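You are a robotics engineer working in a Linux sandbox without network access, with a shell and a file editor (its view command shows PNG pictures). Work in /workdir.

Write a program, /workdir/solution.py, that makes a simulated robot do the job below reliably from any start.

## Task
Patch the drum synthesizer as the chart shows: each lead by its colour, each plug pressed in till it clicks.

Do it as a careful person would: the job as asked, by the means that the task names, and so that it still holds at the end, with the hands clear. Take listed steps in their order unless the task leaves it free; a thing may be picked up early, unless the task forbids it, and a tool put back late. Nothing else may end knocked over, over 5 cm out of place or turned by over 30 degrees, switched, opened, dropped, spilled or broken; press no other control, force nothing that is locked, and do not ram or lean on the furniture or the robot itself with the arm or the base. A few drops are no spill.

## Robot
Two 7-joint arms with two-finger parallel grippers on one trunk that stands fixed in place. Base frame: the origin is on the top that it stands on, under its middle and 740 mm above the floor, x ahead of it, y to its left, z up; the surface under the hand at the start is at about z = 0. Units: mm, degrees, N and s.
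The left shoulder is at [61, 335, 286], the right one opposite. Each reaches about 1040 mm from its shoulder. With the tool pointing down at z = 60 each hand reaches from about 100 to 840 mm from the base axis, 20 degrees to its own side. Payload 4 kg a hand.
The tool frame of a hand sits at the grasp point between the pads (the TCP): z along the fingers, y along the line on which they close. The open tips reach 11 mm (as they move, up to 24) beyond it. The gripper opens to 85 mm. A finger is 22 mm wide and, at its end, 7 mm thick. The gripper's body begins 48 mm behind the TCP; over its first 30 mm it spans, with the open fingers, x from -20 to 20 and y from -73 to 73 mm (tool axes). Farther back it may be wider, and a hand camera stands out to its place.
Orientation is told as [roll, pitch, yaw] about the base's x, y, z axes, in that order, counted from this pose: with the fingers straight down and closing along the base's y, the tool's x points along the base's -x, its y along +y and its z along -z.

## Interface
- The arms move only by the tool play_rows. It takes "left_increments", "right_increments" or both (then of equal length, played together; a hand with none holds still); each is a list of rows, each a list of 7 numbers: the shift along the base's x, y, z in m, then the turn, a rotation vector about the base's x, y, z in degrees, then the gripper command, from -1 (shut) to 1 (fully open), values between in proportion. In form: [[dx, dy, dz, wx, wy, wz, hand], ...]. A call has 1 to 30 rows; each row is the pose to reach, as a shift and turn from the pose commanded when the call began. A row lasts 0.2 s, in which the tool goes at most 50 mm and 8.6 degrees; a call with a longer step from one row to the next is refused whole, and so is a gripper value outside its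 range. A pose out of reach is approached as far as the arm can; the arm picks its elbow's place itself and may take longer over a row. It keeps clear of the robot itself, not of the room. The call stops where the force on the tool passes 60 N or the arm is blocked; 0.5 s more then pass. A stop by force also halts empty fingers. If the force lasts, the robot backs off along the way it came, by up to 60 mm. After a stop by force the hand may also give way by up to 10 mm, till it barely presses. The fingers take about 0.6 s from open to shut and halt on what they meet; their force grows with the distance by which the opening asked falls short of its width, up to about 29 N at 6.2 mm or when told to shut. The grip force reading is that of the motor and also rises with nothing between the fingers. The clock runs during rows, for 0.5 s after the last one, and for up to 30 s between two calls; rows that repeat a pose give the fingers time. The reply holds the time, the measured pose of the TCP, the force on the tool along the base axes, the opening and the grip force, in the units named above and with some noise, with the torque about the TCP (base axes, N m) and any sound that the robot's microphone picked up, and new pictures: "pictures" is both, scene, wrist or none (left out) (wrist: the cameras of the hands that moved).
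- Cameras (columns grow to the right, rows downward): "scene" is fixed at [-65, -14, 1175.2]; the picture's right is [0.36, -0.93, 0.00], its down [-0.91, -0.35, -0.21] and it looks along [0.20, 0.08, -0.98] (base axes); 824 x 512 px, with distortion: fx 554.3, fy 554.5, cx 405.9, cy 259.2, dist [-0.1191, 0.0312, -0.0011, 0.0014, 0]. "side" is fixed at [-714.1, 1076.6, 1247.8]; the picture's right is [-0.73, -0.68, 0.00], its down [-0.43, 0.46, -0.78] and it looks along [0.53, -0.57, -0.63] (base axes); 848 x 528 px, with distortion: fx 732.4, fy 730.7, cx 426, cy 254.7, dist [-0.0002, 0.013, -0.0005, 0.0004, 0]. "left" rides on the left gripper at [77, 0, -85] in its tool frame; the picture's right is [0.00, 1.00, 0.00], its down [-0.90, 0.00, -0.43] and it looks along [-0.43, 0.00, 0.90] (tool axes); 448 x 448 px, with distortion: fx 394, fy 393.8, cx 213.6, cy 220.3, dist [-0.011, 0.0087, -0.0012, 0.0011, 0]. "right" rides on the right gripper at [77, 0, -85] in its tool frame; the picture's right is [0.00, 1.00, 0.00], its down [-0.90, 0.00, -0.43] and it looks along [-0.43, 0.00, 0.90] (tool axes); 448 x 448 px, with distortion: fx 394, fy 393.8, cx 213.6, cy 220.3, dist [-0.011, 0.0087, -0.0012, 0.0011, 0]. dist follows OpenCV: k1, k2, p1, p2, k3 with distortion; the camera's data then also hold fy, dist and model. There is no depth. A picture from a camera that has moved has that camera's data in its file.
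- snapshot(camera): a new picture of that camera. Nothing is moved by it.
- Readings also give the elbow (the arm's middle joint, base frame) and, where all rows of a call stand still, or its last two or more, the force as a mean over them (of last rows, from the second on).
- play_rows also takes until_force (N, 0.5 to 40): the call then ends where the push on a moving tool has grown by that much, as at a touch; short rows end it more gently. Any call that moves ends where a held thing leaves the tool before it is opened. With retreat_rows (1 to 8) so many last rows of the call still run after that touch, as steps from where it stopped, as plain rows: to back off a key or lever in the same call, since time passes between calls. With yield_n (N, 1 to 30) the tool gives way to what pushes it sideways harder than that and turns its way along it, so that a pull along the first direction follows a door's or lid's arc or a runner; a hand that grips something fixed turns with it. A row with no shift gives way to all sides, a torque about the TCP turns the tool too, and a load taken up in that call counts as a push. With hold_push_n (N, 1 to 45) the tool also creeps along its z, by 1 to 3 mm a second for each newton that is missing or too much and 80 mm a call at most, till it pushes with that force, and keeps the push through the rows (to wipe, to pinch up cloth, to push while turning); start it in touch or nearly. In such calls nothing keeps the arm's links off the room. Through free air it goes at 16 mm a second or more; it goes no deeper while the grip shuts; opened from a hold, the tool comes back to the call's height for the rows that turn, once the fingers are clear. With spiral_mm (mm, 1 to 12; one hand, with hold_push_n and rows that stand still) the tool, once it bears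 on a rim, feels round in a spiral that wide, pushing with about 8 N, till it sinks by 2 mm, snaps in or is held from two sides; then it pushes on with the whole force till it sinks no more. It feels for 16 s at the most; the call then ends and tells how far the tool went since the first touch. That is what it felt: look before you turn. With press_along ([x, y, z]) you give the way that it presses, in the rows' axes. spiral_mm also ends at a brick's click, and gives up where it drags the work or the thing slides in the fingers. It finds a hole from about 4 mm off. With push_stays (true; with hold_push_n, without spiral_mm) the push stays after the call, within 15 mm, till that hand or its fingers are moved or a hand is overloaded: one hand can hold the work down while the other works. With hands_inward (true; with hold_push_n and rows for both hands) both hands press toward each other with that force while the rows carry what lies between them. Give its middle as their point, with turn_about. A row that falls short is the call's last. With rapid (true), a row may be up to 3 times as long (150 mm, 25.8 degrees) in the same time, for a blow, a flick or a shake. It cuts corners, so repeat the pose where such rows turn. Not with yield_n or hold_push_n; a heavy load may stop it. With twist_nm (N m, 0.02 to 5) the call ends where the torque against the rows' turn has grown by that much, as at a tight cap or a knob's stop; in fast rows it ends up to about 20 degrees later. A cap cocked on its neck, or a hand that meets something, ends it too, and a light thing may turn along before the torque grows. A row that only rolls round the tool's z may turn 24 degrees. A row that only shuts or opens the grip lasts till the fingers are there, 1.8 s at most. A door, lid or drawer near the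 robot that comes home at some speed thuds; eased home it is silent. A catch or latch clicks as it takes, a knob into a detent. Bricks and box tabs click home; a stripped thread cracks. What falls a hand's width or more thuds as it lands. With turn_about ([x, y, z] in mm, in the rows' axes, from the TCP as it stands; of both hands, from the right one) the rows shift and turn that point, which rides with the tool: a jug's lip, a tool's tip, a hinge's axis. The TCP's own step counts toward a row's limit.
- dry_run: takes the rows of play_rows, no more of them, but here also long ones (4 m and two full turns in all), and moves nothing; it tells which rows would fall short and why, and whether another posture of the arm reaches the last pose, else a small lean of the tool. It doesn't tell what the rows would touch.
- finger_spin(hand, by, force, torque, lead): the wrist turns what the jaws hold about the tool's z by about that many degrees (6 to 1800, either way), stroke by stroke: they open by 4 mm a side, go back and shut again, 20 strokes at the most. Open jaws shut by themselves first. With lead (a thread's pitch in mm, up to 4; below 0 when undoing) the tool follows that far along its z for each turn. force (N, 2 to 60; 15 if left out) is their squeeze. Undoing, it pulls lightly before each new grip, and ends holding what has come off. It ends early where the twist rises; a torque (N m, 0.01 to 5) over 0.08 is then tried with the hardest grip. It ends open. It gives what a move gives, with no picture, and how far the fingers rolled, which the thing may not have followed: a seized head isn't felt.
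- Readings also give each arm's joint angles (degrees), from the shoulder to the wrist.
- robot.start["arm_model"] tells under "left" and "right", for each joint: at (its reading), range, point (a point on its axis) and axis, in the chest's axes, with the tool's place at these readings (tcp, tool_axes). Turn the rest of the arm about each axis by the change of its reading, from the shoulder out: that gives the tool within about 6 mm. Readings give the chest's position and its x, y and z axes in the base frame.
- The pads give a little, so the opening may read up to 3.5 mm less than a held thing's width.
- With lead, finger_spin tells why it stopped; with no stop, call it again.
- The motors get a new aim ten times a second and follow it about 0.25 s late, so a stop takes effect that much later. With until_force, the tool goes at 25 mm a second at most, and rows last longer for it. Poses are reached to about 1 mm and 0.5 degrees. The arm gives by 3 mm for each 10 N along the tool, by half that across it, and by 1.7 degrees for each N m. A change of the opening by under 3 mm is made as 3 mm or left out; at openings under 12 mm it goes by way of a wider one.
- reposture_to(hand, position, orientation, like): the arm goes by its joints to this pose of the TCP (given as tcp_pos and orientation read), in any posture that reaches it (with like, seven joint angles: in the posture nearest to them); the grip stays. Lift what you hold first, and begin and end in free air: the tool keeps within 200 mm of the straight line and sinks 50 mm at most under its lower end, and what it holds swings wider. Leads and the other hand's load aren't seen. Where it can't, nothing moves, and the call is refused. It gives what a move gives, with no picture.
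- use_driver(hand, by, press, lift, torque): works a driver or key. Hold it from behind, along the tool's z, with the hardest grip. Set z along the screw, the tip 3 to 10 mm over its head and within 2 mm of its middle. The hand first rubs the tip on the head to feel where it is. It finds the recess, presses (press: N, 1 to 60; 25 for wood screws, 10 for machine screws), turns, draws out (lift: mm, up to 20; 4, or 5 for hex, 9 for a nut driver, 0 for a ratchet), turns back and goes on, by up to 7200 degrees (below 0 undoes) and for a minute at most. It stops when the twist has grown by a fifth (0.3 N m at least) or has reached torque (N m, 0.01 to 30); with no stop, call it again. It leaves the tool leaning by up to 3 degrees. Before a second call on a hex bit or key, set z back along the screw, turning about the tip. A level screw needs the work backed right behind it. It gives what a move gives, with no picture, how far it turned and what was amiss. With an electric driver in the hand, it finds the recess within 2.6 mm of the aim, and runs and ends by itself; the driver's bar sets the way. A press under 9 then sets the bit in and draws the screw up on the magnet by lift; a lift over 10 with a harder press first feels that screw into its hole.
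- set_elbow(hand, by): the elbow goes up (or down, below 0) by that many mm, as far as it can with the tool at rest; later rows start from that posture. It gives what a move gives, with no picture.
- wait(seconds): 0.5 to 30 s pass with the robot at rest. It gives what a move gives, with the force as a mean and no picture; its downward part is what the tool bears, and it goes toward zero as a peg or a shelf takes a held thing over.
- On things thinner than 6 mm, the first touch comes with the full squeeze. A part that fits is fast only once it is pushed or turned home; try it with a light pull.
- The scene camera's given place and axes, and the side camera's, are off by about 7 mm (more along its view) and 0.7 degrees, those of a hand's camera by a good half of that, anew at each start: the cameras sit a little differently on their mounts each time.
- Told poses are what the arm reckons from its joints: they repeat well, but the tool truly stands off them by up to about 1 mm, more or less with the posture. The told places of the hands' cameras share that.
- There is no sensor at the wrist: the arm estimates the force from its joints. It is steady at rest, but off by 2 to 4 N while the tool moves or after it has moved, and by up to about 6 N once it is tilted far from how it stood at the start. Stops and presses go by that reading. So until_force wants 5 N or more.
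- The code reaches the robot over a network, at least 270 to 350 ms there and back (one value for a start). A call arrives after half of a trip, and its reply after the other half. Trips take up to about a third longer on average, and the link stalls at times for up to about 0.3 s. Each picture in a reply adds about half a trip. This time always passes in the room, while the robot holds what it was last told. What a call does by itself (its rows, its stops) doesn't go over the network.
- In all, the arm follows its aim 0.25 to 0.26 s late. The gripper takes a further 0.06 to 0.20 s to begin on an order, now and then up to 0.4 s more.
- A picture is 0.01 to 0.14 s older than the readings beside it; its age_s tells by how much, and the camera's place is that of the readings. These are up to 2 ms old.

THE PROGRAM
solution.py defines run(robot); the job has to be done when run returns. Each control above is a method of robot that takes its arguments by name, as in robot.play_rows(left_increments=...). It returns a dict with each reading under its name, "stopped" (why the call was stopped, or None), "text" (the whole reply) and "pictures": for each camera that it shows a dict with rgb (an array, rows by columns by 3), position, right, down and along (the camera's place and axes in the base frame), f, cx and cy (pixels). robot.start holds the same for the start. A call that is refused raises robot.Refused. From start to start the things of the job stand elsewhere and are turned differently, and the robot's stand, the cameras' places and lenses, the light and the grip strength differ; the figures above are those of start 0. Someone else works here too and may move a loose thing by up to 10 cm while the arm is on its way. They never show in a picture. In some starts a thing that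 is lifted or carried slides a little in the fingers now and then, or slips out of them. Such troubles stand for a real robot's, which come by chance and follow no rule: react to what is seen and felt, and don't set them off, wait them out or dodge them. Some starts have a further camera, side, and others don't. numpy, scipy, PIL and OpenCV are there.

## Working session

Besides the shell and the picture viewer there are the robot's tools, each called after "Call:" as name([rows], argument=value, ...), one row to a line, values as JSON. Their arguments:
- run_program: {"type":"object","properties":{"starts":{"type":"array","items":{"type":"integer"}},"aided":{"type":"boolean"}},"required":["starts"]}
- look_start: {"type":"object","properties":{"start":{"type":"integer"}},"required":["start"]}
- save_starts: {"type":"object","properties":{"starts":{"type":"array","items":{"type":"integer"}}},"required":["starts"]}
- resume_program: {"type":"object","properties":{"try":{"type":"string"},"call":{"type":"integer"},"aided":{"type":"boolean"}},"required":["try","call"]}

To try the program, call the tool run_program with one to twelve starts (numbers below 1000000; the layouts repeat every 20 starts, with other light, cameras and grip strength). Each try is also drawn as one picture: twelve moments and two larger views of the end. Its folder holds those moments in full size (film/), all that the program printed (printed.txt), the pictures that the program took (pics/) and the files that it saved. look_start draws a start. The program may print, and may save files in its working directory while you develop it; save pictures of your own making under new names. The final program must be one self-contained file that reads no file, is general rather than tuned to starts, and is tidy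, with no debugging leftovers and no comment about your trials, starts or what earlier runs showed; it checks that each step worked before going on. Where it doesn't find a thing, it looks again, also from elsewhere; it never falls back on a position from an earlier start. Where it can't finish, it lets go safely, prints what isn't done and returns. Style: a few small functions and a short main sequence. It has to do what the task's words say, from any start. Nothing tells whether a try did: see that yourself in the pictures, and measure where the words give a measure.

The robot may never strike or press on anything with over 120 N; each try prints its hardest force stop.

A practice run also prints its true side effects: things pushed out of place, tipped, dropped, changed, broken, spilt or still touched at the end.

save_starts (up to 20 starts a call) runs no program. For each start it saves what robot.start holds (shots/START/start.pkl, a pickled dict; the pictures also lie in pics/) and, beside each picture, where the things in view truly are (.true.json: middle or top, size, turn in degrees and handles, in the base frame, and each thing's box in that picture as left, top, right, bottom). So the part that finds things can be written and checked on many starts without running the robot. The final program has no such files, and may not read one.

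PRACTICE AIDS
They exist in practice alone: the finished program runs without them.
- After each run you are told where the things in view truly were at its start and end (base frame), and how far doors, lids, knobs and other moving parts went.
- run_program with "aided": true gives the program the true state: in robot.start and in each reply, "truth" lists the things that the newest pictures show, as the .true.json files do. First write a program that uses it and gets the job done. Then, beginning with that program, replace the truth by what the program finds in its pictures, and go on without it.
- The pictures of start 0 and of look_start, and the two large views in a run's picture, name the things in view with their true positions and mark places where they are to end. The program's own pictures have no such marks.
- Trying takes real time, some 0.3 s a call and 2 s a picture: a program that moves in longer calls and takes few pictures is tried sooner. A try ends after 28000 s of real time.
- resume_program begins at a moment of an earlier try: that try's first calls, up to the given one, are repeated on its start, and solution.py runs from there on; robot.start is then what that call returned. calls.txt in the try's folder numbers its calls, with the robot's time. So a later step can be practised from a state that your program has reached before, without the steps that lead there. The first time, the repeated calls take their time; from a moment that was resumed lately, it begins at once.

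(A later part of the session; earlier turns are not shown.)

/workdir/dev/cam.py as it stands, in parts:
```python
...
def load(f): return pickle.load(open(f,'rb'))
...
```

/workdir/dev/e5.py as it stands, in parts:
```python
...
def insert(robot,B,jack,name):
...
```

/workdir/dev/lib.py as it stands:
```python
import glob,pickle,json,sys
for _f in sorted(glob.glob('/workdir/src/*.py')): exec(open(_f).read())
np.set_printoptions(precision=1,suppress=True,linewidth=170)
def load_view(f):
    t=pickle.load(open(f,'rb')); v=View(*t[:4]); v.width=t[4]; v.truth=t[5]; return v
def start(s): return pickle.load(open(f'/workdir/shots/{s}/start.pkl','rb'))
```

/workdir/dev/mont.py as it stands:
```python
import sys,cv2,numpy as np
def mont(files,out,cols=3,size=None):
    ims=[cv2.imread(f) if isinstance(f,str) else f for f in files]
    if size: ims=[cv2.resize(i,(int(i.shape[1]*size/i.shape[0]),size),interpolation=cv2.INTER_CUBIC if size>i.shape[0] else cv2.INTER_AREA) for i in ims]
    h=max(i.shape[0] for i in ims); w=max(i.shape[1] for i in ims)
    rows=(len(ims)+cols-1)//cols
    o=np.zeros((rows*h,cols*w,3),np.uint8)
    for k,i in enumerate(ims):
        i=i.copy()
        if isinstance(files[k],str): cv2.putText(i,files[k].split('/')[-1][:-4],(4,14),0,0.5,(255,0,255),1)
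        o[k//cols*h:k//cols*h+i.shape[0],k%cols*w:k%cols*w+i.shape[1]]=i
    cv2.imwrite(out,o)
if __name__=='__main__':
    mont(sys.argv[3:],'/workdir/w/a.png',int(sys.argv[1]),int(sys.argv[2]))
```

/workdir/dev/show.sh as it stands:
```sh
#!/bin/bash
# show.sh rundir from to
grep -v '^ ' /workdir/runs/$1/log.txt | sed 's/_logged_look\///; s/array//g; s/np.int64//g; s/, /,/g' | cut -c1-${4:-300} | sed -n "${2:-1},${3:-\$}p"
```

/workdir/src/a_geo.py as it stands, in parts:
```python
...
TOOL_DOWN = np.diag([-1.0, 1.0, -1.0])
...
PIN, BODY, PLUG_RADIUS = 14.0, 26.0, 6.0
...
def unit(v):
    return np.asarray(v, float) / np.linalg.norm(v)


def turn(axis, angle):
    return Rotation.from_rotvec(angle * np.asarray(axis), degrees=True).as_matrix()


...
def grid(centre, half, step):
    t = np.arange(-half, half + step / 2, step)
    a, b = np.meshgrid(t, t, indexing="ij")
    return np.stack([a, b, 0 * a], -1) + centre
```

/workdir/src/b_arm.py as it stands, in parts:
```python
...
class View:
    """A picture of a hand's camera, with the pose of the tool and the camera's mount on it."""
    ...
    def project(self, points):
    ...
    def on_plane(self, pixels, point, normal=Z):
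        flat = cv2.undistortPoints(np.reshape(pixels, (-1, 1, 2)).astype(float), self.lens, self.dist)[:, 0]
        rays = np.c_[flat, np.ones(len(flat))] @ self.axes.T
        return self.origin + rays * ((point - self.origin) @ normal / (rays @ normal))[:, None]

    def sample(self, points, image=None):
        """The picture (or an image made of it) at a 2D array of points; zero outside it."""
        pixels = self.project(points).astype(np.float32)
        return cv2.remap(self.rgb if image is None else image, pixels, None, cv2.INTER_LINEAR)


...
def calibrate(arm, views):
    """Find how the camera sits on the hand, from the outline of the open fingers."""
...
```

```bash
cd /workdir && dev/show.sh 009_start1 27 | grep -v 'look [lr]' ; cd runs/009_start1; python3 ../../dev/mont.py 3 300 s_*.png
```

```text
24 t67 move l p[435.6,17.3,388.6] F[-2,1,1] w3.2 q[-44,79,-97,117,-9,17,116]
26 t71 move r p[499.3,-149.6,480.3] F[1,0,3] w85.2 q[-3,16,-46,63,23,91,-37]
27 t73 take/move r p[433.1,-0.2,514.1] F[2,0,1] w29.6 q[30,24,-43,45,35,106,-56]
28 t74 take/move r p[436.9,-0.8,470.3] F[0,0,0] w29.6 q[24,23,-46,57,33,98,-60]
29 t76 take/move r p[420.0,0.4,427.2] F[-1,0,2] w29.6 q[22,20,-46,68,31,89,-63]
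31 t80 take/grip r p[420.3,-0.3,427.2] F[-2,-2,4] w12.0 q[22,20,-46,68,31,89,-63]
32 t82 take/grip l p[436.2,16.7,388.6] F[-2,2,1] w24.1 q[-44,79,-97,117,-9,17,116]
33 t83 take/move l p[436.3,62.4,388.2] F[-1,1,1] w24.1 q[-51,79,-98,116,-8,24,115]
36 t-1 side
37 t88 move r p[440.5,0.5,510.1] F[-1,-1,0] w12.0 q[29,25,-43,45,35,106,-55]
38 t90 move l p[436.8,122.2,388.7] F[-2,1,1] w24.1 q[-59,80,-97,114,-9,34,116]
39 t92 move l p[378.8,90.1,199.5] F[-2,2,2] w50.1 q[-58,97,-73,126,-9,22,116]
[([445.,  0.,491.]),([403.,-35.,199.])]
[([445.,  0.,491.]),([404.,-37.,199.])]
[([445.,  0.,491.]),([404.,-37.,199.])]
[([445.,  0.,491.]),([404.,-37.,199.])]
[([445.,  0.,491.]),([404.,-37.,199.])]
[([445.,  0.,491.]),([404.,-37.,199.])]
46 t112 
[([445.,  0.,491.]),([404.,-37.,199.])]
[([445.,  0.,491.]),([404.,-37.,199.])]
[([445.,  0.,491.]),([404.,-37.,199.])]
50 t127 
[([445.,  0.,491.]),([404.,-37.,199.])]
[([445.,  0.,491.]),([404.,-37.,199.])]
[([445.,  0.,491.]),([404.,-37.,199.])]
58 t138 move l p[404.1,17.2,175.0] F[-2,2,1] w30.0 q[-46,103,-75,122,-7,13,117]
60 t142 move l p[404.4,-21.5,174.8] F[-3,2,2] w30.0 q[-40,104,-77,121,-7,7,116]
62 t-1 side
63 t146 grip l p[404.3,-21.5,174.8] F[-3,2,2] w3.2 q[-40,104,-77,121,-7,7,116]
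65 t150  l p[403.7,-21.6,305.0] F[-2,3,1] w3.2 q[-39,88,-90,124,-15,5,104] r p[440.3,-100.2,360.6] F[2,1,1] w12.0 q[2,11,-46,90,22,70,-51]
66 t152  l p[346.5,204.5,318.8] F[-2,1,1] w3.2 q[-78,88,-92,126,-3,43,120] r p[174.1,57.5,350.1] F[2,-1,0] w12.0 q[30,24,-54,80,7,88,-82]
67 t-1 side
68 t155  l p[346.8,203.7,209.6] F[-2,2,1] w3.2 q[-78,98,-78,124,7,44,128] r p[175.4,56.5,239.3] F[1,0,-1] w12.0 q[31,28,-51,95,11,69,-83]
70 t158 insert/move r p[179.4,57.9,242.8] F[0,-1,-1] w12.0 q[31,28,-50,94,11,70,-82]
72 t161 insert/move r p[179.7,57.2,132.6] F[0,1,-1] w12.0 q[35,37,-45,104,17,52,-85]
74 t164 insert/move r p[179.7,57.0,97.6] F[1,1,1] w12.0 q[36,41,-43,106,21,48,-87]
76 t-1 insert/side
77 t169 insert r p[180.0,58.0,90.9] F[0,2,5] w12.0 q[36,42,-43,106,21,46,-87]
tip [0.1,0.8,-1.6]
79 t174 insert r p[180.2,58.6,80.1] F[0,0,0] w12.0 q[37,43,-42,106,21,46,-87] heard: snap stopped in row 10 (right hand): it sank and bears again,or is held from two sides; the commanded pose is now the measured one
tip [-0.1,1.0,-12.3]
81 t179 insert r p[180.4,59.2,76.1] F[-1,-12,42] w12.0 q[38,43,-41,107,22,45,-87]
tip [0.5,1.8,-16.4]
83 t184 insert/grip r p[180.4,58.8,76.3] F[1,-1,0] w25.6 q[38,43,-41,107,22,45,-87]
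85 t187 insert/move r p[195.1,58.3,97.6] F[0,0,-1] w25.6 q[35,41,-42,104,20,49,-84]
Traceback (most recent call last):
<run_path>.Trouble: the right arm fell short: None
```

```bash
cd /workdir && dev/show.sh 009_start1 | grep -A3 -E '^(77|79|81|83) ' | cut -c1-200 | grep look; cd runs/009_start1; python3 ../../dev/mont.py 4 330 v057.png v059.png v061.png v064.png v071.png v073.png v075.png v078.png v080.png v082.png v084.png v069.png; cp ../../w/a.png ../../w/b.png;  python3 ../../dev/mont.py 2 400 s_3.png s_5.png s_6a.png film/$(ls film | tail -1); ls film
```

```text
78 t170 insert/look r p[180.0,58.0,90.9] F[0,2,5] w12.0 q[36,42,-43,106,21,46,-87]
80 t175 insert/look r p[180.2,58.7,80.1] F[1,-1,-1] w12.0 q[37,43,-42,106,21,46,-87]
82 t181 insert/look r p[180.4,59.1,76.1] F[-1,-13,43] w12.0 q[38,43,-41,107,22,45,-87]
84 t185 insert/look r p[180.3,58.8,76.3] F[1,-1,0] w25.6 q[38,43,-41,107,22,45,-87]
00_0s.png
01_18s.png
02_39s.png
03_52s.png
04_73s.png
05_86s.png
06_98s.png
07_127s.png
08_144s.png
09_153s.png
10_175s.png
11_187s.png
```

View /workdir/w/b.png

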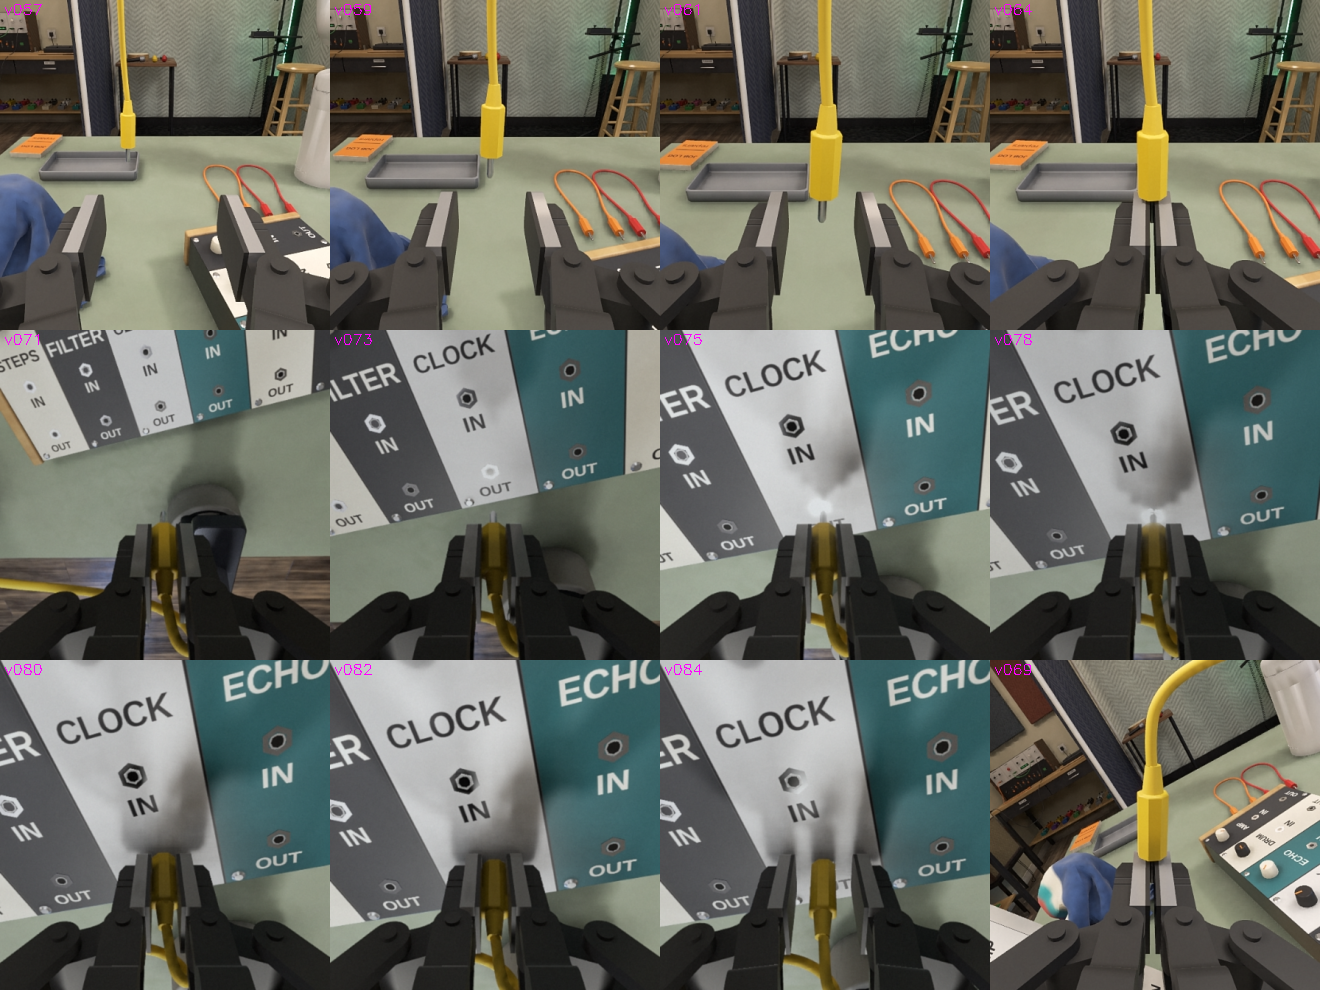

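View /workdir/w/a.png

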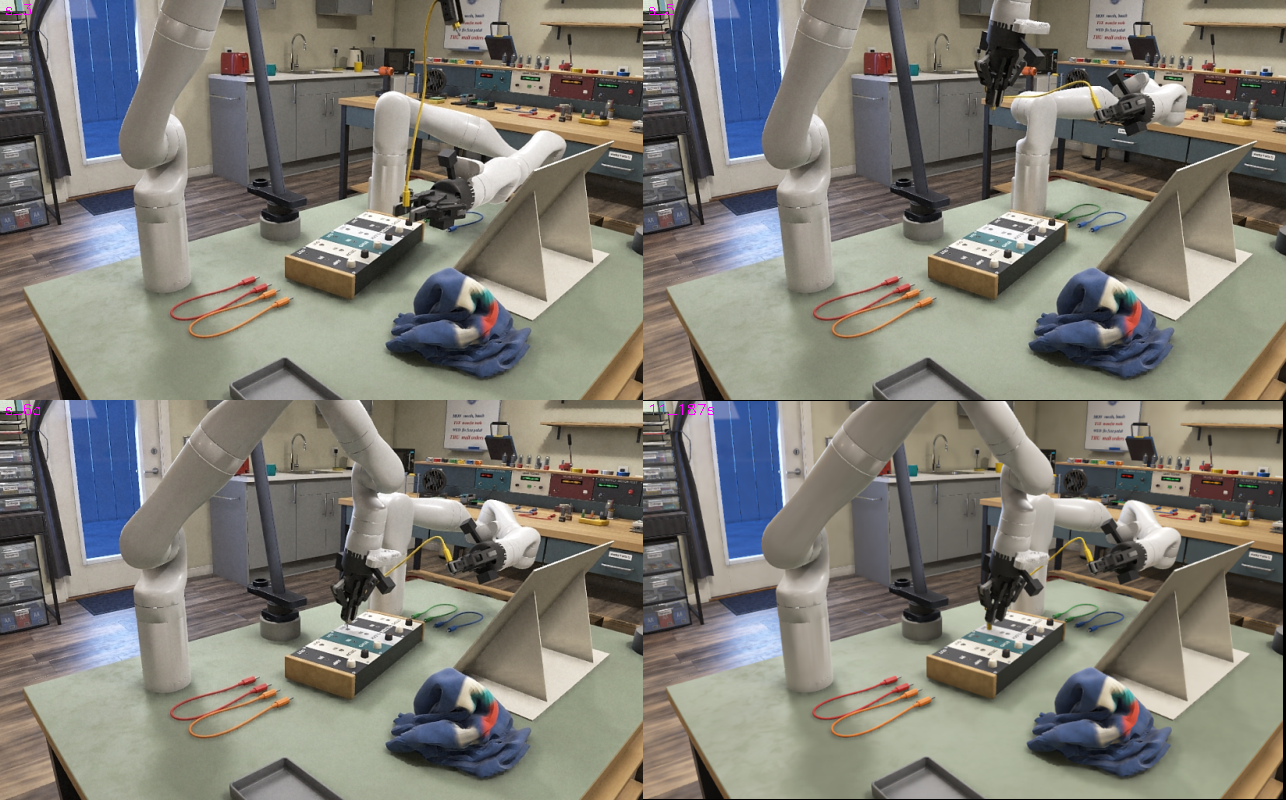

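```bash
cd /workdir
cat > dev/t5.py <<'E'
exec(open('/workdir/dev/lib.py').read())
S=[0,5,22,44,66,110,131,159]
def old(s,n,h,mount=np.zeros(6)):
    p,l=pickle.load(open(f'runs/006_start{s}/{n}.pkl','rb'))
    return View(p,np.array(l[h+'_tcp_pos']),Rotation.from_euler('xyz',l[h+'_orientation'],degrees=True).as_matrix()@TOOL_DOWN,mount)
class FA: width=85.2
def mount(s,h='left'):
    a=FA(); calibrate(a,[old(s,n,h) for n in (('chart','lleft','lright') if h=='left' else ('R0','R1','R2'))]); return a.mount
def truth(s):
    T={}
    for f in glob.glob(f'/workdir/shots/{s%20}/pics/*.true.json'):
        for t in json.load(open(f))['things']:
            if 'plug' in t['name']: T[tuple(t['centre'])]=t
    return list(T.values())
if __name__=='__main__' and len(sys.argv)>1:
  tiles=[]
  for s in S:
    m=mount(s); out={}
    for n in ('lleft','lright'):
        v=old(s,n,'left',m); hsv=cv2.cvtColor(v.rgb.astype(np.float32)/255,cv2.COLOR_RGB2HSV); tiles.append(v.rgb[:,:,::-1])
        for t in truth(s):
            u=v.project(np.array(t['centre']))
            if 5<u.min() and u.max()<440: out[t['name'].split()[0]]=(np.median(hsv[int(u[1])-2:int(u[1])+4,int(u[0])-2:int(u[0])+4],(0,1))*[1,100,100]).astype(int).tolist()
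    out['table']=(np.median(hsv[100:300],(0,1))*[1,100,100]).astype(int).tolist()
    print(s,dict(sorted(out.items())))
  sys.path.insert(0,'dev'); from mont import mont; mont(tiles,'w/a.png',6,224)
E
python3 dev/t5.py 1
```

```text
0 {'blue': [218, 57, 71], 'green': [122, 44, 62], 'orange': [29, 64, 99], 'red': [2, 66, 87], 'table': [74, 14, 70], 'yellow': [50, 61, 98]}
5 {'blue': [218, 51, 94], 'green': [126, 24, 79], 'orange': [30, 60, 100], 'red': [1, 61, 92], 'table': [80, 10, 77], 'yellow': [56, 57, 100]}
22 {'blue': [216, 52, 84], 'green': [124, 36, 74], 'orange': [28, 67, 97], 'red': [2, 59, 90], 'table': [83, 15, 63], 'yellow': [51, 64, 98]}
44 {'blue': [218, 59, 76], 'orange': [29, 63, 100], 'red': [0, 64, 94], 'table': [78, 10, 72], 'yellow': [51, 61, 99]}
66 {'blue': [214, 54, 81], 'green': [122, 35, 74], 'orange': [29, 63, 93], 'red': [3, 58, 88], 'table': [72, 14, 67], 'yellow': [49, 57, 93]}
110 {'blue': [217, 60, 62], 'green': [120, 50, 50], 'orange': [28, 70, 86], 'red': [3, 69, 76], 'table': [75, 17, 61], 'yellow': [51, 62, 89]}
131 {'blue': [217, 59, 76], 'green': [121, 44, 66], 'orange': [31, 62, 100], 'red': [2, 63, 94], 'table': [69, 13, 72], 'yellow': [55, 50, 100]}
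159 {'blue': [218, 60, 83], 'green': [124, 47, 65], 'orange': [34, 59, 100], 'red': [1, 60, 100], 'table': [79, 12, 80], 'yellow': [59, 46, 100]}
```

View /workdir/w/a.png

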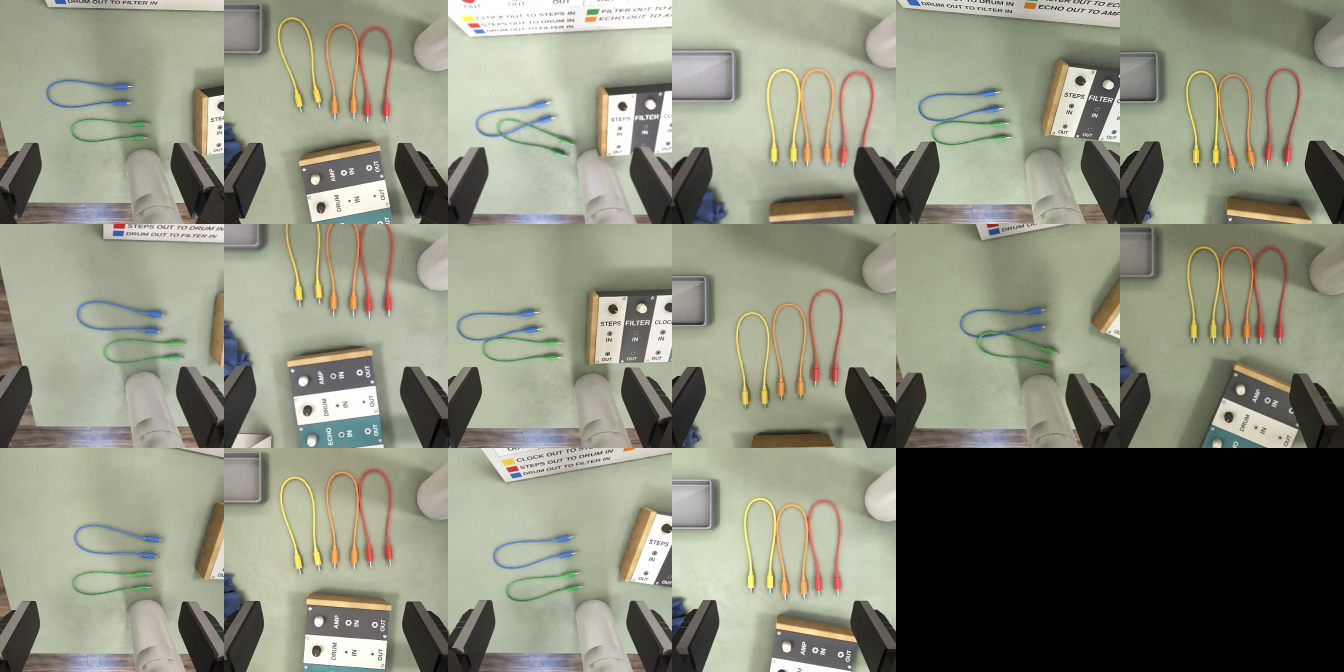

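```bash
cd /workdir && cat > src/d_plug.py <<'E'
# ---------------------------------------------------------------- seeing plugs

HUES = {"yellow": (55, 13), "red": (0, 15), "blue": (220, 20), "green": (130, 35), "orange": (29, 14)}


def colour_mask(rgb, colour):
    """From 0 to 1: how clearly each pixel has the colour."""
    hue, saturation, value = cv2.split(cv2.cvtColor(rgb.astype(np.float32) / 255, cv2.COLOR_RGB2HSV))
    middle, spread = HUES[colour]
    off = np.abs((hue - middle + 180) % 360 - 180)
    return np.clip((saturation * value - 0.09) / 0.14, 0, 1) * np.clip((spread - off) / 3, 0, 1)


def plug_scores(view, mask, middles, axes, margin):
    """How well the mask shows the outline of a plug's body at each middle, its pin along each axis."""
    ray = middles - view.origin
    across = np.cross(axes, ray)
    across /= np.linalg.norm(across, axis=1, keepdims=True)
    rim = np.cross(axes, across) * np.where((ray * axes).sum(1, keepdims=True) > 0, 1, -1)
    r, h = PLUG_RADIUS, BODY / 2
    probes = np.array([[[(u, r + m, 0) for u in (-10, -5, 0, 5, 10)],
                        [(u, -r - m, 0) for u in (-10, -5, 0, 5, 10)],
                        [(h + m, v, r - 0.5) for v in (-2, -1, 0, 1, 2)],
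                        [(-h - u, 0 if m < 0 else v, -r / 2) for u, v in ((3, 6), (5, -6), (7, 6), (9, -6), (11, 7))]]
                       for m in (-margin, margin)])
    points = middles[:, None] + probes.reshape(-1, 3) @ np.stack([axes, across, rim], 1)
    seen = np.vstack([view.sample(part, mask) for part in np.array_split(points, len(points) // 20000 + 1)])
    inside, outside = np.moveaxis(seen.reshape(-1, 2, 4, 5).mean(3), 1, 0)
    contrast = (inside - outside) / np.maximum(inside.mean(1, keepdims=True), 0.6)
    return (contrast.mean(1) + contrast.min(1)) / 2


def find_plugs(view, colour, near, reach, normal=Z, axis=X, swing=180):
    """(middle of the body, direction of the pin) of plugs in the plane through near, clearest first."""
    mask = colour_mask(view.rgb, colour)
    plane = np.array([axis, np.cross(normal, axis), normal])

    def scored(middles, directions, margin):
        middles, directions = np.repeat(middles, len(directions), 0), np.tile(directions, (len(middles), 1))
        return middles, directions, plug_scores(view, mask, middles, directions, margin)

    def fan(direction, swing, step):
        return np.array([turn(normal, a) @ direction for a in np.arange(-swing, swing + 1, step)])

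    spots = near + grid(0, reach, 2.0) @ plane
    spots = spots[cv2.blur(view.sample(spots, mask), (3, 3)) > 0.35]
    if not len(spots):
        return []
    middles, directions, scores = scored(spots, fan(axis, swing, 10), 2.5)
    plugs = []
    while scores.max() > 0.5 and len(plugs) < 4:
        k = scores.argmax()
        m, d, s = scored(middles[k] + grid(0, 4, 0.4).reshape(-1, 3) @ plane, fan(directions[k], 12, 1.5), 0.9)
        weights = np.maximum(s - s.max() + 0.06, 0)
        plugs.append((weights @ m / weights.sum(), unit(weights @ d)))
        scores[np.linalg.norm(middles - middles[k], axis=1) < 14] = 0
    return plugs


E
cat > dev/t6.py <<'E'
exec(open('/workdir/dev/t5.py').read())
import time
for s in S:
    m=mount(s); out=[]; t0=time.time()
    for n,c in (('lleft',[250,400,6]),('lright',[250,-200,6])):
        v=old(s,n,'left',m)
        for col in HUES:
            T=[t for t in truth(s) if t['name'].startswith(col)]
            for p,d in find_plugs(v,col,np.array(c,float),300):
                sc=plug_scores(v,colour_mask(v.rgb,col),p[None],d[None],2.5)[0]
                e=[(np.linalg.norm(p+2*d-t['centre']),t) for t in T]
                if e and min(e,key=lambda x:x[0])[0]<12:
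                    t=min(e,key=lambda x:x[0])[1]; q=p+2*d-t['centre']
                    out.append('%s%.2f(%.1f,%.1f,%.0f)'%(col[0],sc,q@d,q@np.cross(Z,d),(np.degrees(np.arctan2(d[1],d[0]))-90-t['yaw']+180)%360-180))
                else: out.append('%s?%.2f%s'%(col[0],sc,p[:2].round()))
    print(s,'%.1fs'%(time.time()-t0),*out)
E
python3 dev/t6.py; python3 dev/mont.py 4 330 runs/006_start{0,5,22,44,66,110,131,159}/my_chart.png
```

```text
0 1.2s b1.00(0.8,0.7,-1) b1.00(0.6,0.4,-7) b?0.73[279. 405.] b?0.44[245. 552.] g1.00(0.6,0.3,-7) g0.99(0.5,0.3,-3) g?0.57[184. 361.] g?0.52[185. 501.] y0.92(1.0,0.0,-10) y0.94(1.6,0.3,-5) y?0.79[ 334. -373.] y?0.74[ 387. -367.] r1.00(-0.4,0.8,-8) r1.00(-0.1,0.7,-2) r?0.59[ 202. -223.] r?0.64[ 184. -370.] o0.95(1.0,0.1,-0) o0.92(1.8,-0.0,-11) o?0.78[ 228. -350.] o?0.76[ 287. -344.]
5 1.2s b1.00(2.1,3.3,15) b1.00(1.4,3.3,-11) b?0.65[156. 602.] b?0.63[169. 616.] g0.99(-1.5,3.9,-4) g0.99(-2.3,5.0,-4) g?0.60[194. 551.] g?0.59[196. 536.] y0.79(-2.2,0.1,-6) y?0.65[ 254. -272.] y?0.68[ 299. -263.] y0.74(-2.1,-0.2,-15) r1.00(-2.2,-0.1,-3) r?0.51[  94. -250.] r?0.66[ 108. -270.] r?0.66[ 130. -273.] b?0.61[430. -23.] o0.74(-2.2,0.0,-8) o?0.76[ 232. -260.] o?0.70[ 182. -266.] o?0.65[ 224. -273.]
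22 1.0s b1.00(-0.7,0.8,-7) b1.00(-0.6,1.6,-3) b?0.60[213. 622.] b?0.69[259. 475.] g0.99(-0.0,0.6,-2) g1.00(0.2,1.4,-8) g?0.63[143. 602.] g?0.51[176. 593.] y1.00(-0.2,0.2,-4) y0.99(-0.6,0.2,-3) y?0.77[ 363. -255.] y?0.71[ 313. -261.] r1.00(-0.6,-0.6,-8) r1.00(-1.0,0.0,-2) r?0.62[ 156. -275.] r?0.62[ 159. -123.] o1.00(-0.8,0.6,-1) o1.00(-0.8,0.7,-17) o?0.77[ 299. -246.] o?0.71[ 252. -259.]
44 1.1s b1.00(-2.4,3.5,-8) b1.00(-3.0,4.3,-3) b?0.48[283. 479.] b?0.63[257. 487.] g?1.00[196. 269.] g?1.00[157. 267.] g?0.50[158. 284.] g?0.63[195. 279.] o?0.71[301. 191.] o?0.43[144. 153.] y0.99(-3.5,-1.9,-3) y0.99(-3.5,-1.2,-9) y?0.66[ 349. -309.] y?0.44[ 371. -388.] r1.00(-3.4,-1.3,-9) r1.00(-3.3,-1.4,-5) r?0.64[ 207. -288.] r?0.66[ 205. -271.] b?0.75[ 493. -210.] b?0.51[ 489. -125.] b?0.53[ 493. -199.] o0.99(-2.2,-1.2,-2) o0.99(-2.2,-1.4,-9) o?0.53[ 285. -405.] o?0.46[ 291. -386.]
66 1.0s b1.00(-0.7,1.2,-7) b1.00(-0.5,1.8,-2) b?0.55[228. 643.] b?0.43[214. 631.] g1.00(0.7,1.5,-6) g1.00(0.2,1.7,-3) g?0.63[168. 594.] g?0.40[149. 570.] o?0.55[154. 337.] y0.97(0.2,0.6,-4) y0.99(-0.4,0.3,-9) y?0.72[ 357. -225.] y?0.66[ 317. -237.] r1.00(-0.6,0.5,-7) r1.00(-0.5,-0.4,-1) r?0.57[ 200. -138.] r?0.43[ 164. -280.] o1.00(-0.2,-0.2,-9) o0.94(-0.2,0.2,-5) o?0.65[ 239. -251.] o?0.71[ 281. -245.]
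110 1.0s b1.00(1.0,2.9,-11) b1.00(1.1,2.7,-2) b?0.71[279. 367.] b?0.44[233. 510.] g1.00(-0.1,2.7,-6) g0.98(0.7,3.2,-2) g?0.64[190. 477.] g?0.48[223. 467.] o?0.35[332. 192.] y0.94(0.5,1.0,-9) y0.96(0.7,1.2,-1) y?0.72[ 298. -362.] y?0.70[ 347. -362.] r1.00(-1.4,1.4,-7) r1.00(-1.3,1.4,-3) r?0.62[ 182. -378.] r?0.60[ 205. -230.] o0.98(0.3,1.0,-8) o0.96(0.7,1.3,-2) o?0.79[ 282. -357.] o?0.71[ 230. -362.]
131 1.1s b1.00(0.6,1.7,-8) b1.00(0.4,1.4,-4) b?0.45[262. 493.] b?0.48[239. 355.] g1.00(0.8,1.6,-2) g1.00(0.3,1.4,-7) g?0.59[143. 507.] g?0.54[147. 366.] o?0.41[340. 206.] y0.92(0.2,1.3,-3) y0.89(1.4,1.4,-10) y?0.65[ 377. -354.] y?0.76[ 383. -339.] r1.00(-0.7,0.5,-3) r1.00(-0.6,1.4,-11) r?0.63[ 193. -384.] r?0.63[ 163. -229.] o0.86(0.9,1.2,-8) o0.99(0.6,1.0,-3) o?0.69[ 235. -362.] o?0.73[ 284. -360.]
159 1.3s b1.00(0.2,0.2,-8) b1.00(-0.3,0.5,-3) b?0.61[215. 570.] b?0.55[203. 554.] g0.99(-0.7,0.5,-7) g1.00(-0.9,-0.2,-2) g?0.45[151. 543.] g?0.52[142. 410.] y0.82(0.8,-1.3,-7) y0.96(0.3,-0.9,-5) y?0.73[ 353. -302.] y?0.77[ 298. -305.] r1.00(0.2,-0.9,-1) r1.00(-0.0,-1.3,-7) r?0.58[ 204. -173.] r?0.58[ 208. -317.] b?0.62[500. -65.] b?0.49[ 497. -106.] o0.76(1.6,-1.6,-8) o0.87(0.1,-0.8,-5) o?0.67[ 284. -298.] o?0.65[ 276. -308.]
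```

View /workdir/w/a.png

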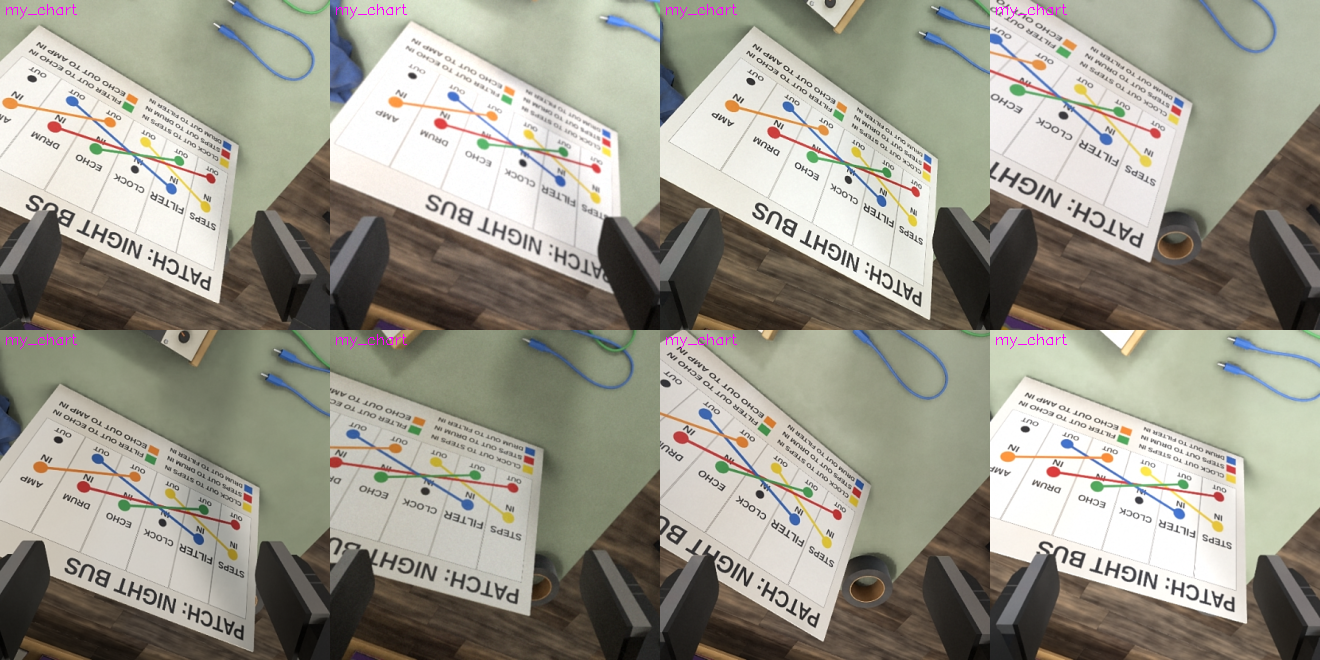

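```bash
cd /workdir && python3 - <<'E'
s=open('src/d_plug.py').read()
s=s.replace('''    """From 0 to 1: how clearly each pixel has the colour."""''','''    """How strongly each pixel has the colour; zero where it has another or none."""''')
s=s.replace("np.clip((saturation * value - 0.09) / 0.14, 0, 1) *","np.maximum(saturation * value - 0.08, 0) *")
s=s.replace('''    points = middles[:, None] + probes.reshape(-1, 3) @ np.stack([axes, across, rim], 1)
''','''    probes = np.vstack([probes.reshape(-1, 3), [(u, 0, 0) for u in (-8, 0, 8)]])
    points = middles[:, None] + probes @ np.stack([axes, across, rim], 1)
''')
s=s.replace('''    inside, outside = np.moveaxis(seen.reshape(-1, 2, 4, 5).mean(3), 1, 0)
    contrast = (inside - outside) / np.maximum(inside.mean(1, keepdims=True), 0.6)
''','''    full = np.maximum(0.75 * seen[:, -3:].mean(1, keepdims=True), 0.08)
    inside, outside = np.moveaxis(np.minimum(seen[:, :-3] / full, 1).reshape(-1, 2, 4, 5).mean(3), 1, 0)
    contrast = inside - outside
''')
s=s.replace("(3, 3)) > 0.35]","(3, 3)) > 0.06]").replace("fan(axis, swing, 10), 2.5)","fan(axis, swing, 10), 2.0)")
open('src/d_plug.py','w').write(s)
s=open('dev/t6.py').read()
s=s.replace("d[None],2.5)[0]","d[None],2.)[0]; s2=plug_scores(v,colour_mask(v.rgb,col),p[None],d[None],.9)[0]")
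s=s.replace("'%s%.2f(%.1f,%.1f,%.0f)'%(col[0],sc,q@d,q@np.cross(Z,d),(np.degrees(np.arctan2(d[1],d[0]))-90-t['yaw']+180)%360-180)","'%s%.2f/%.2f'%(col[0],sc,s2)").replace("'%s?%.2f%s'%(col[0],sc,","'%s?%.2f/%.2f%s'%(col[0],sc,s2,")
open('dev/t6.py','w').write(s)
E
python3 dev/t6.py
```

```text
0 1.2s b1.00/0.73 b1.00/0.75 g0.98/0.62 g0.95/0.60 y0.96/0.74 y0.96/0.74 r1.00/0.87 r1.00/0.88 b?0.53/0.42[ 495. -156.] o0.99/0.76 o0.99/0.78 o?0.49/0.34[333. -92.]
5 1.1s b0.99/0.67 b0.96/0.63 g0.95/0.58 g0.95/0.57 y0.94/0.67 y0.94/0.67 r0.99/0.75 o0.94/0.66 o0.94/0.66
22 1.0s b1.00/0.74 b1.00/0.77 g0.98/0.61 g0.98/0.63 y1.00/0.86 y0.99/0.83 r1.00/0.91 r1.00/0.87 o1.00/0.84 o1.00/0.86
44 1.1s b0.99/0.74 b0.99/0.72 g?0.98/0.63[196. 269.] g?0.97/0.59[157. 267.] o?0.69/0.56[300. 190.] y0.97/0.73 y0.97/0.74 r1.00/0.77 r0.99/0.76 b?0.54/0.43[ 493. -210.] o0.98/0.75 o0.97/0.74 o?0.47/0.36[ 357. -140.]
66 1.0s b0.99/0.78 b0.99/0.74 g0.99/0.66 g0.98/0.61 o?0.56/0.36[155. 338.] y0.95/0.72 y0.97/0.76 r1.00/0.89 r1.00/0.88 o1.00/0.80 o0.99/0.82
110 1.0s b0.99/0.69 b0.97/0.66 g0.97/0.63 g0.96/0.59 o?0.54/0.44[105. 691.] y0.95/0.72 y0.96/0.73 r1.00/0.82 r1.00/0.84 o0.99/0.75 o0.98/0.73
131 1.0s b1.00/0.74 b0.99/0.71 g1.00/0.64 g0.99/0.64 y0.91/0.65 y0.92/0.68 r1.00/0.88 r1.00/0.87 b?0.54/0.44[ 494. -157.] o0.99/0.75 o0.97/0.72
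159 0.9s b1.00/0.75 b1.00/0.70 g0.96/0.58 g0.97/0.57 y0.93/0.67 y0.93/0.63 r1.00/0.84 r1.00/0.83 o0.99/0.74 o0.99/0.74
```

```bash
cd /workdir && python3 - <<'E'
s=open('src/d_plug.py').read()
s=s.replace('''    while scores.max() > 0.5 and len(plugs) < 4:
        k = scores.argmax()
''','''    for _ in range(6):
        k = scores.argmax()
        if scores[k] < 0.5:
            break
''')
s=s.replace('''        plugs.append((weights @ m / weights.sum(), unit(weights @ d)))
''','''        middle, direction = weights @ m / weights.sum(), unit(weights @ d)
        if plug_scores(view, mask, middle[None], direction[None], 2.0)[0] > 0.75:
            plugs.append((middle, direction))
''')
open('src/d_plug.py','w').write(s)
E
cat > src/e_chart.py <<'E'
# ---------------------------------------------------------------- reading the chart

def disc(size):
    return cv2.getStructuringElement(cv2.MORPH_ELLIPSE, (size, size))


def find_dots(view):
    """Pixels of the small dark or coloured discs that lie on a lighter ground."""
    darkest = cv2.GaussianBlur(view.rgb.min(2), (0, 0), 0.7)
    ink = 1 - darkest / (cv2.morphologyEx(darkest, cv2.MORPH_CLOSE, disc(25)) + 1.0)
    solid = cv2.morphologyEx(ink.astype(np.float32), cv2.MORPH_OPEN, disc(7))
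    _, _, stats, middles = cv2.connectedComponentsWithStats((solid > 0.3).astype(np.uint8))
    return middles[(stats[:, 4] < 350) & (stats[:, 2:4].max(1) < 24)]


def read_chart(view):
    """{colour: its two jacks}, from the chart's two rows of six dots; None if they aren't all clear."""
    dots = find_dots(view)
    flat = view.on_plane(dots, 130 * Z)[:, :2] if len(dots) else dots
    rows = []
    for left, right in np.ndindex(len(dots), len(dots)):
        span = flat[left] - flat[right]
        if 200 < span[1] < 450 and abs(span[0]) < span[1]:
            misses = np.linalg.norm(flat - np.linspace(flat[left], flat[right], 6)[:, None], axis=2)
            if misses.min(1).max() < 6:
                rows.append(misses.argmin(1))
    masks = {colour: cv2.blur(colour_mask(view.rgb, colour), (5, 5)) for colour in HUES}
    for upper, lower in np.ndindex(len(rows), len(rows)):
        if all(flat[rows[upper], 0] > flat[rows[lower], 0] + 15):
            x, y = np.rint(dots[np.c_[rows[upper], rows[lower]].ravel()]).astype(int).T
            patch = {colour: np.flatnonzero(mask[y, x] > 0.1).tolist() for colour, mask in masks.items()}
            if all(sorted(jack % 2 for jack in jacks) == [0, 1] for jacks in patch.values()):
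                return patch
    return None


E
cat > dev/t7.py <<'E'
exec(open('/workdir/dev/t5.py').read())
tiles=[]
for s in S:
    v=old(s,'chart','left'); d=find_dots(v); print(s,len(d),read_chart(v))
    o=v.rgb[:,:,::-1].copy()
    for u in d: cv2.circle(o,tuple(np.rint(u).astype(int)),9,(255,0,255),1)
    tiles.append(o[:340])
sys.path.insert(0,'dev'); from mont import mont; mont(tiles[:4],'w/a.png',4,250)
E
python3 dev/t7.py
```

```text
0 43 {'yellow': [0, 5], 'red': [1, 8], 'blue': [2, 9], 'green': [3, 6], 'orange': [7, 10]}
5 32 {'yellow': [0, 5], 'red': [1, 8], 'blue': [2, 9], 'green': [3, 6], 'orange': [7, 10]}
22 37 {'yellow': [0, 5], 'red': [1, 8], 'blue': [2, 9], 'green': [3, 6], 'orange': [7, 10]}
44 38 None
66 42 {'yellow': [0, 5], 'red': [1, 8], 'blue': [2, 9], 'green': [3, 6], 'orange': [7, 10]}
110 44 None
131 43 None
159 38 {'yellow': [0, 5], 'red': [1, 8], 'blue': [2, 9], 'green': [3, 6], 'orange': [7, 10]}
```

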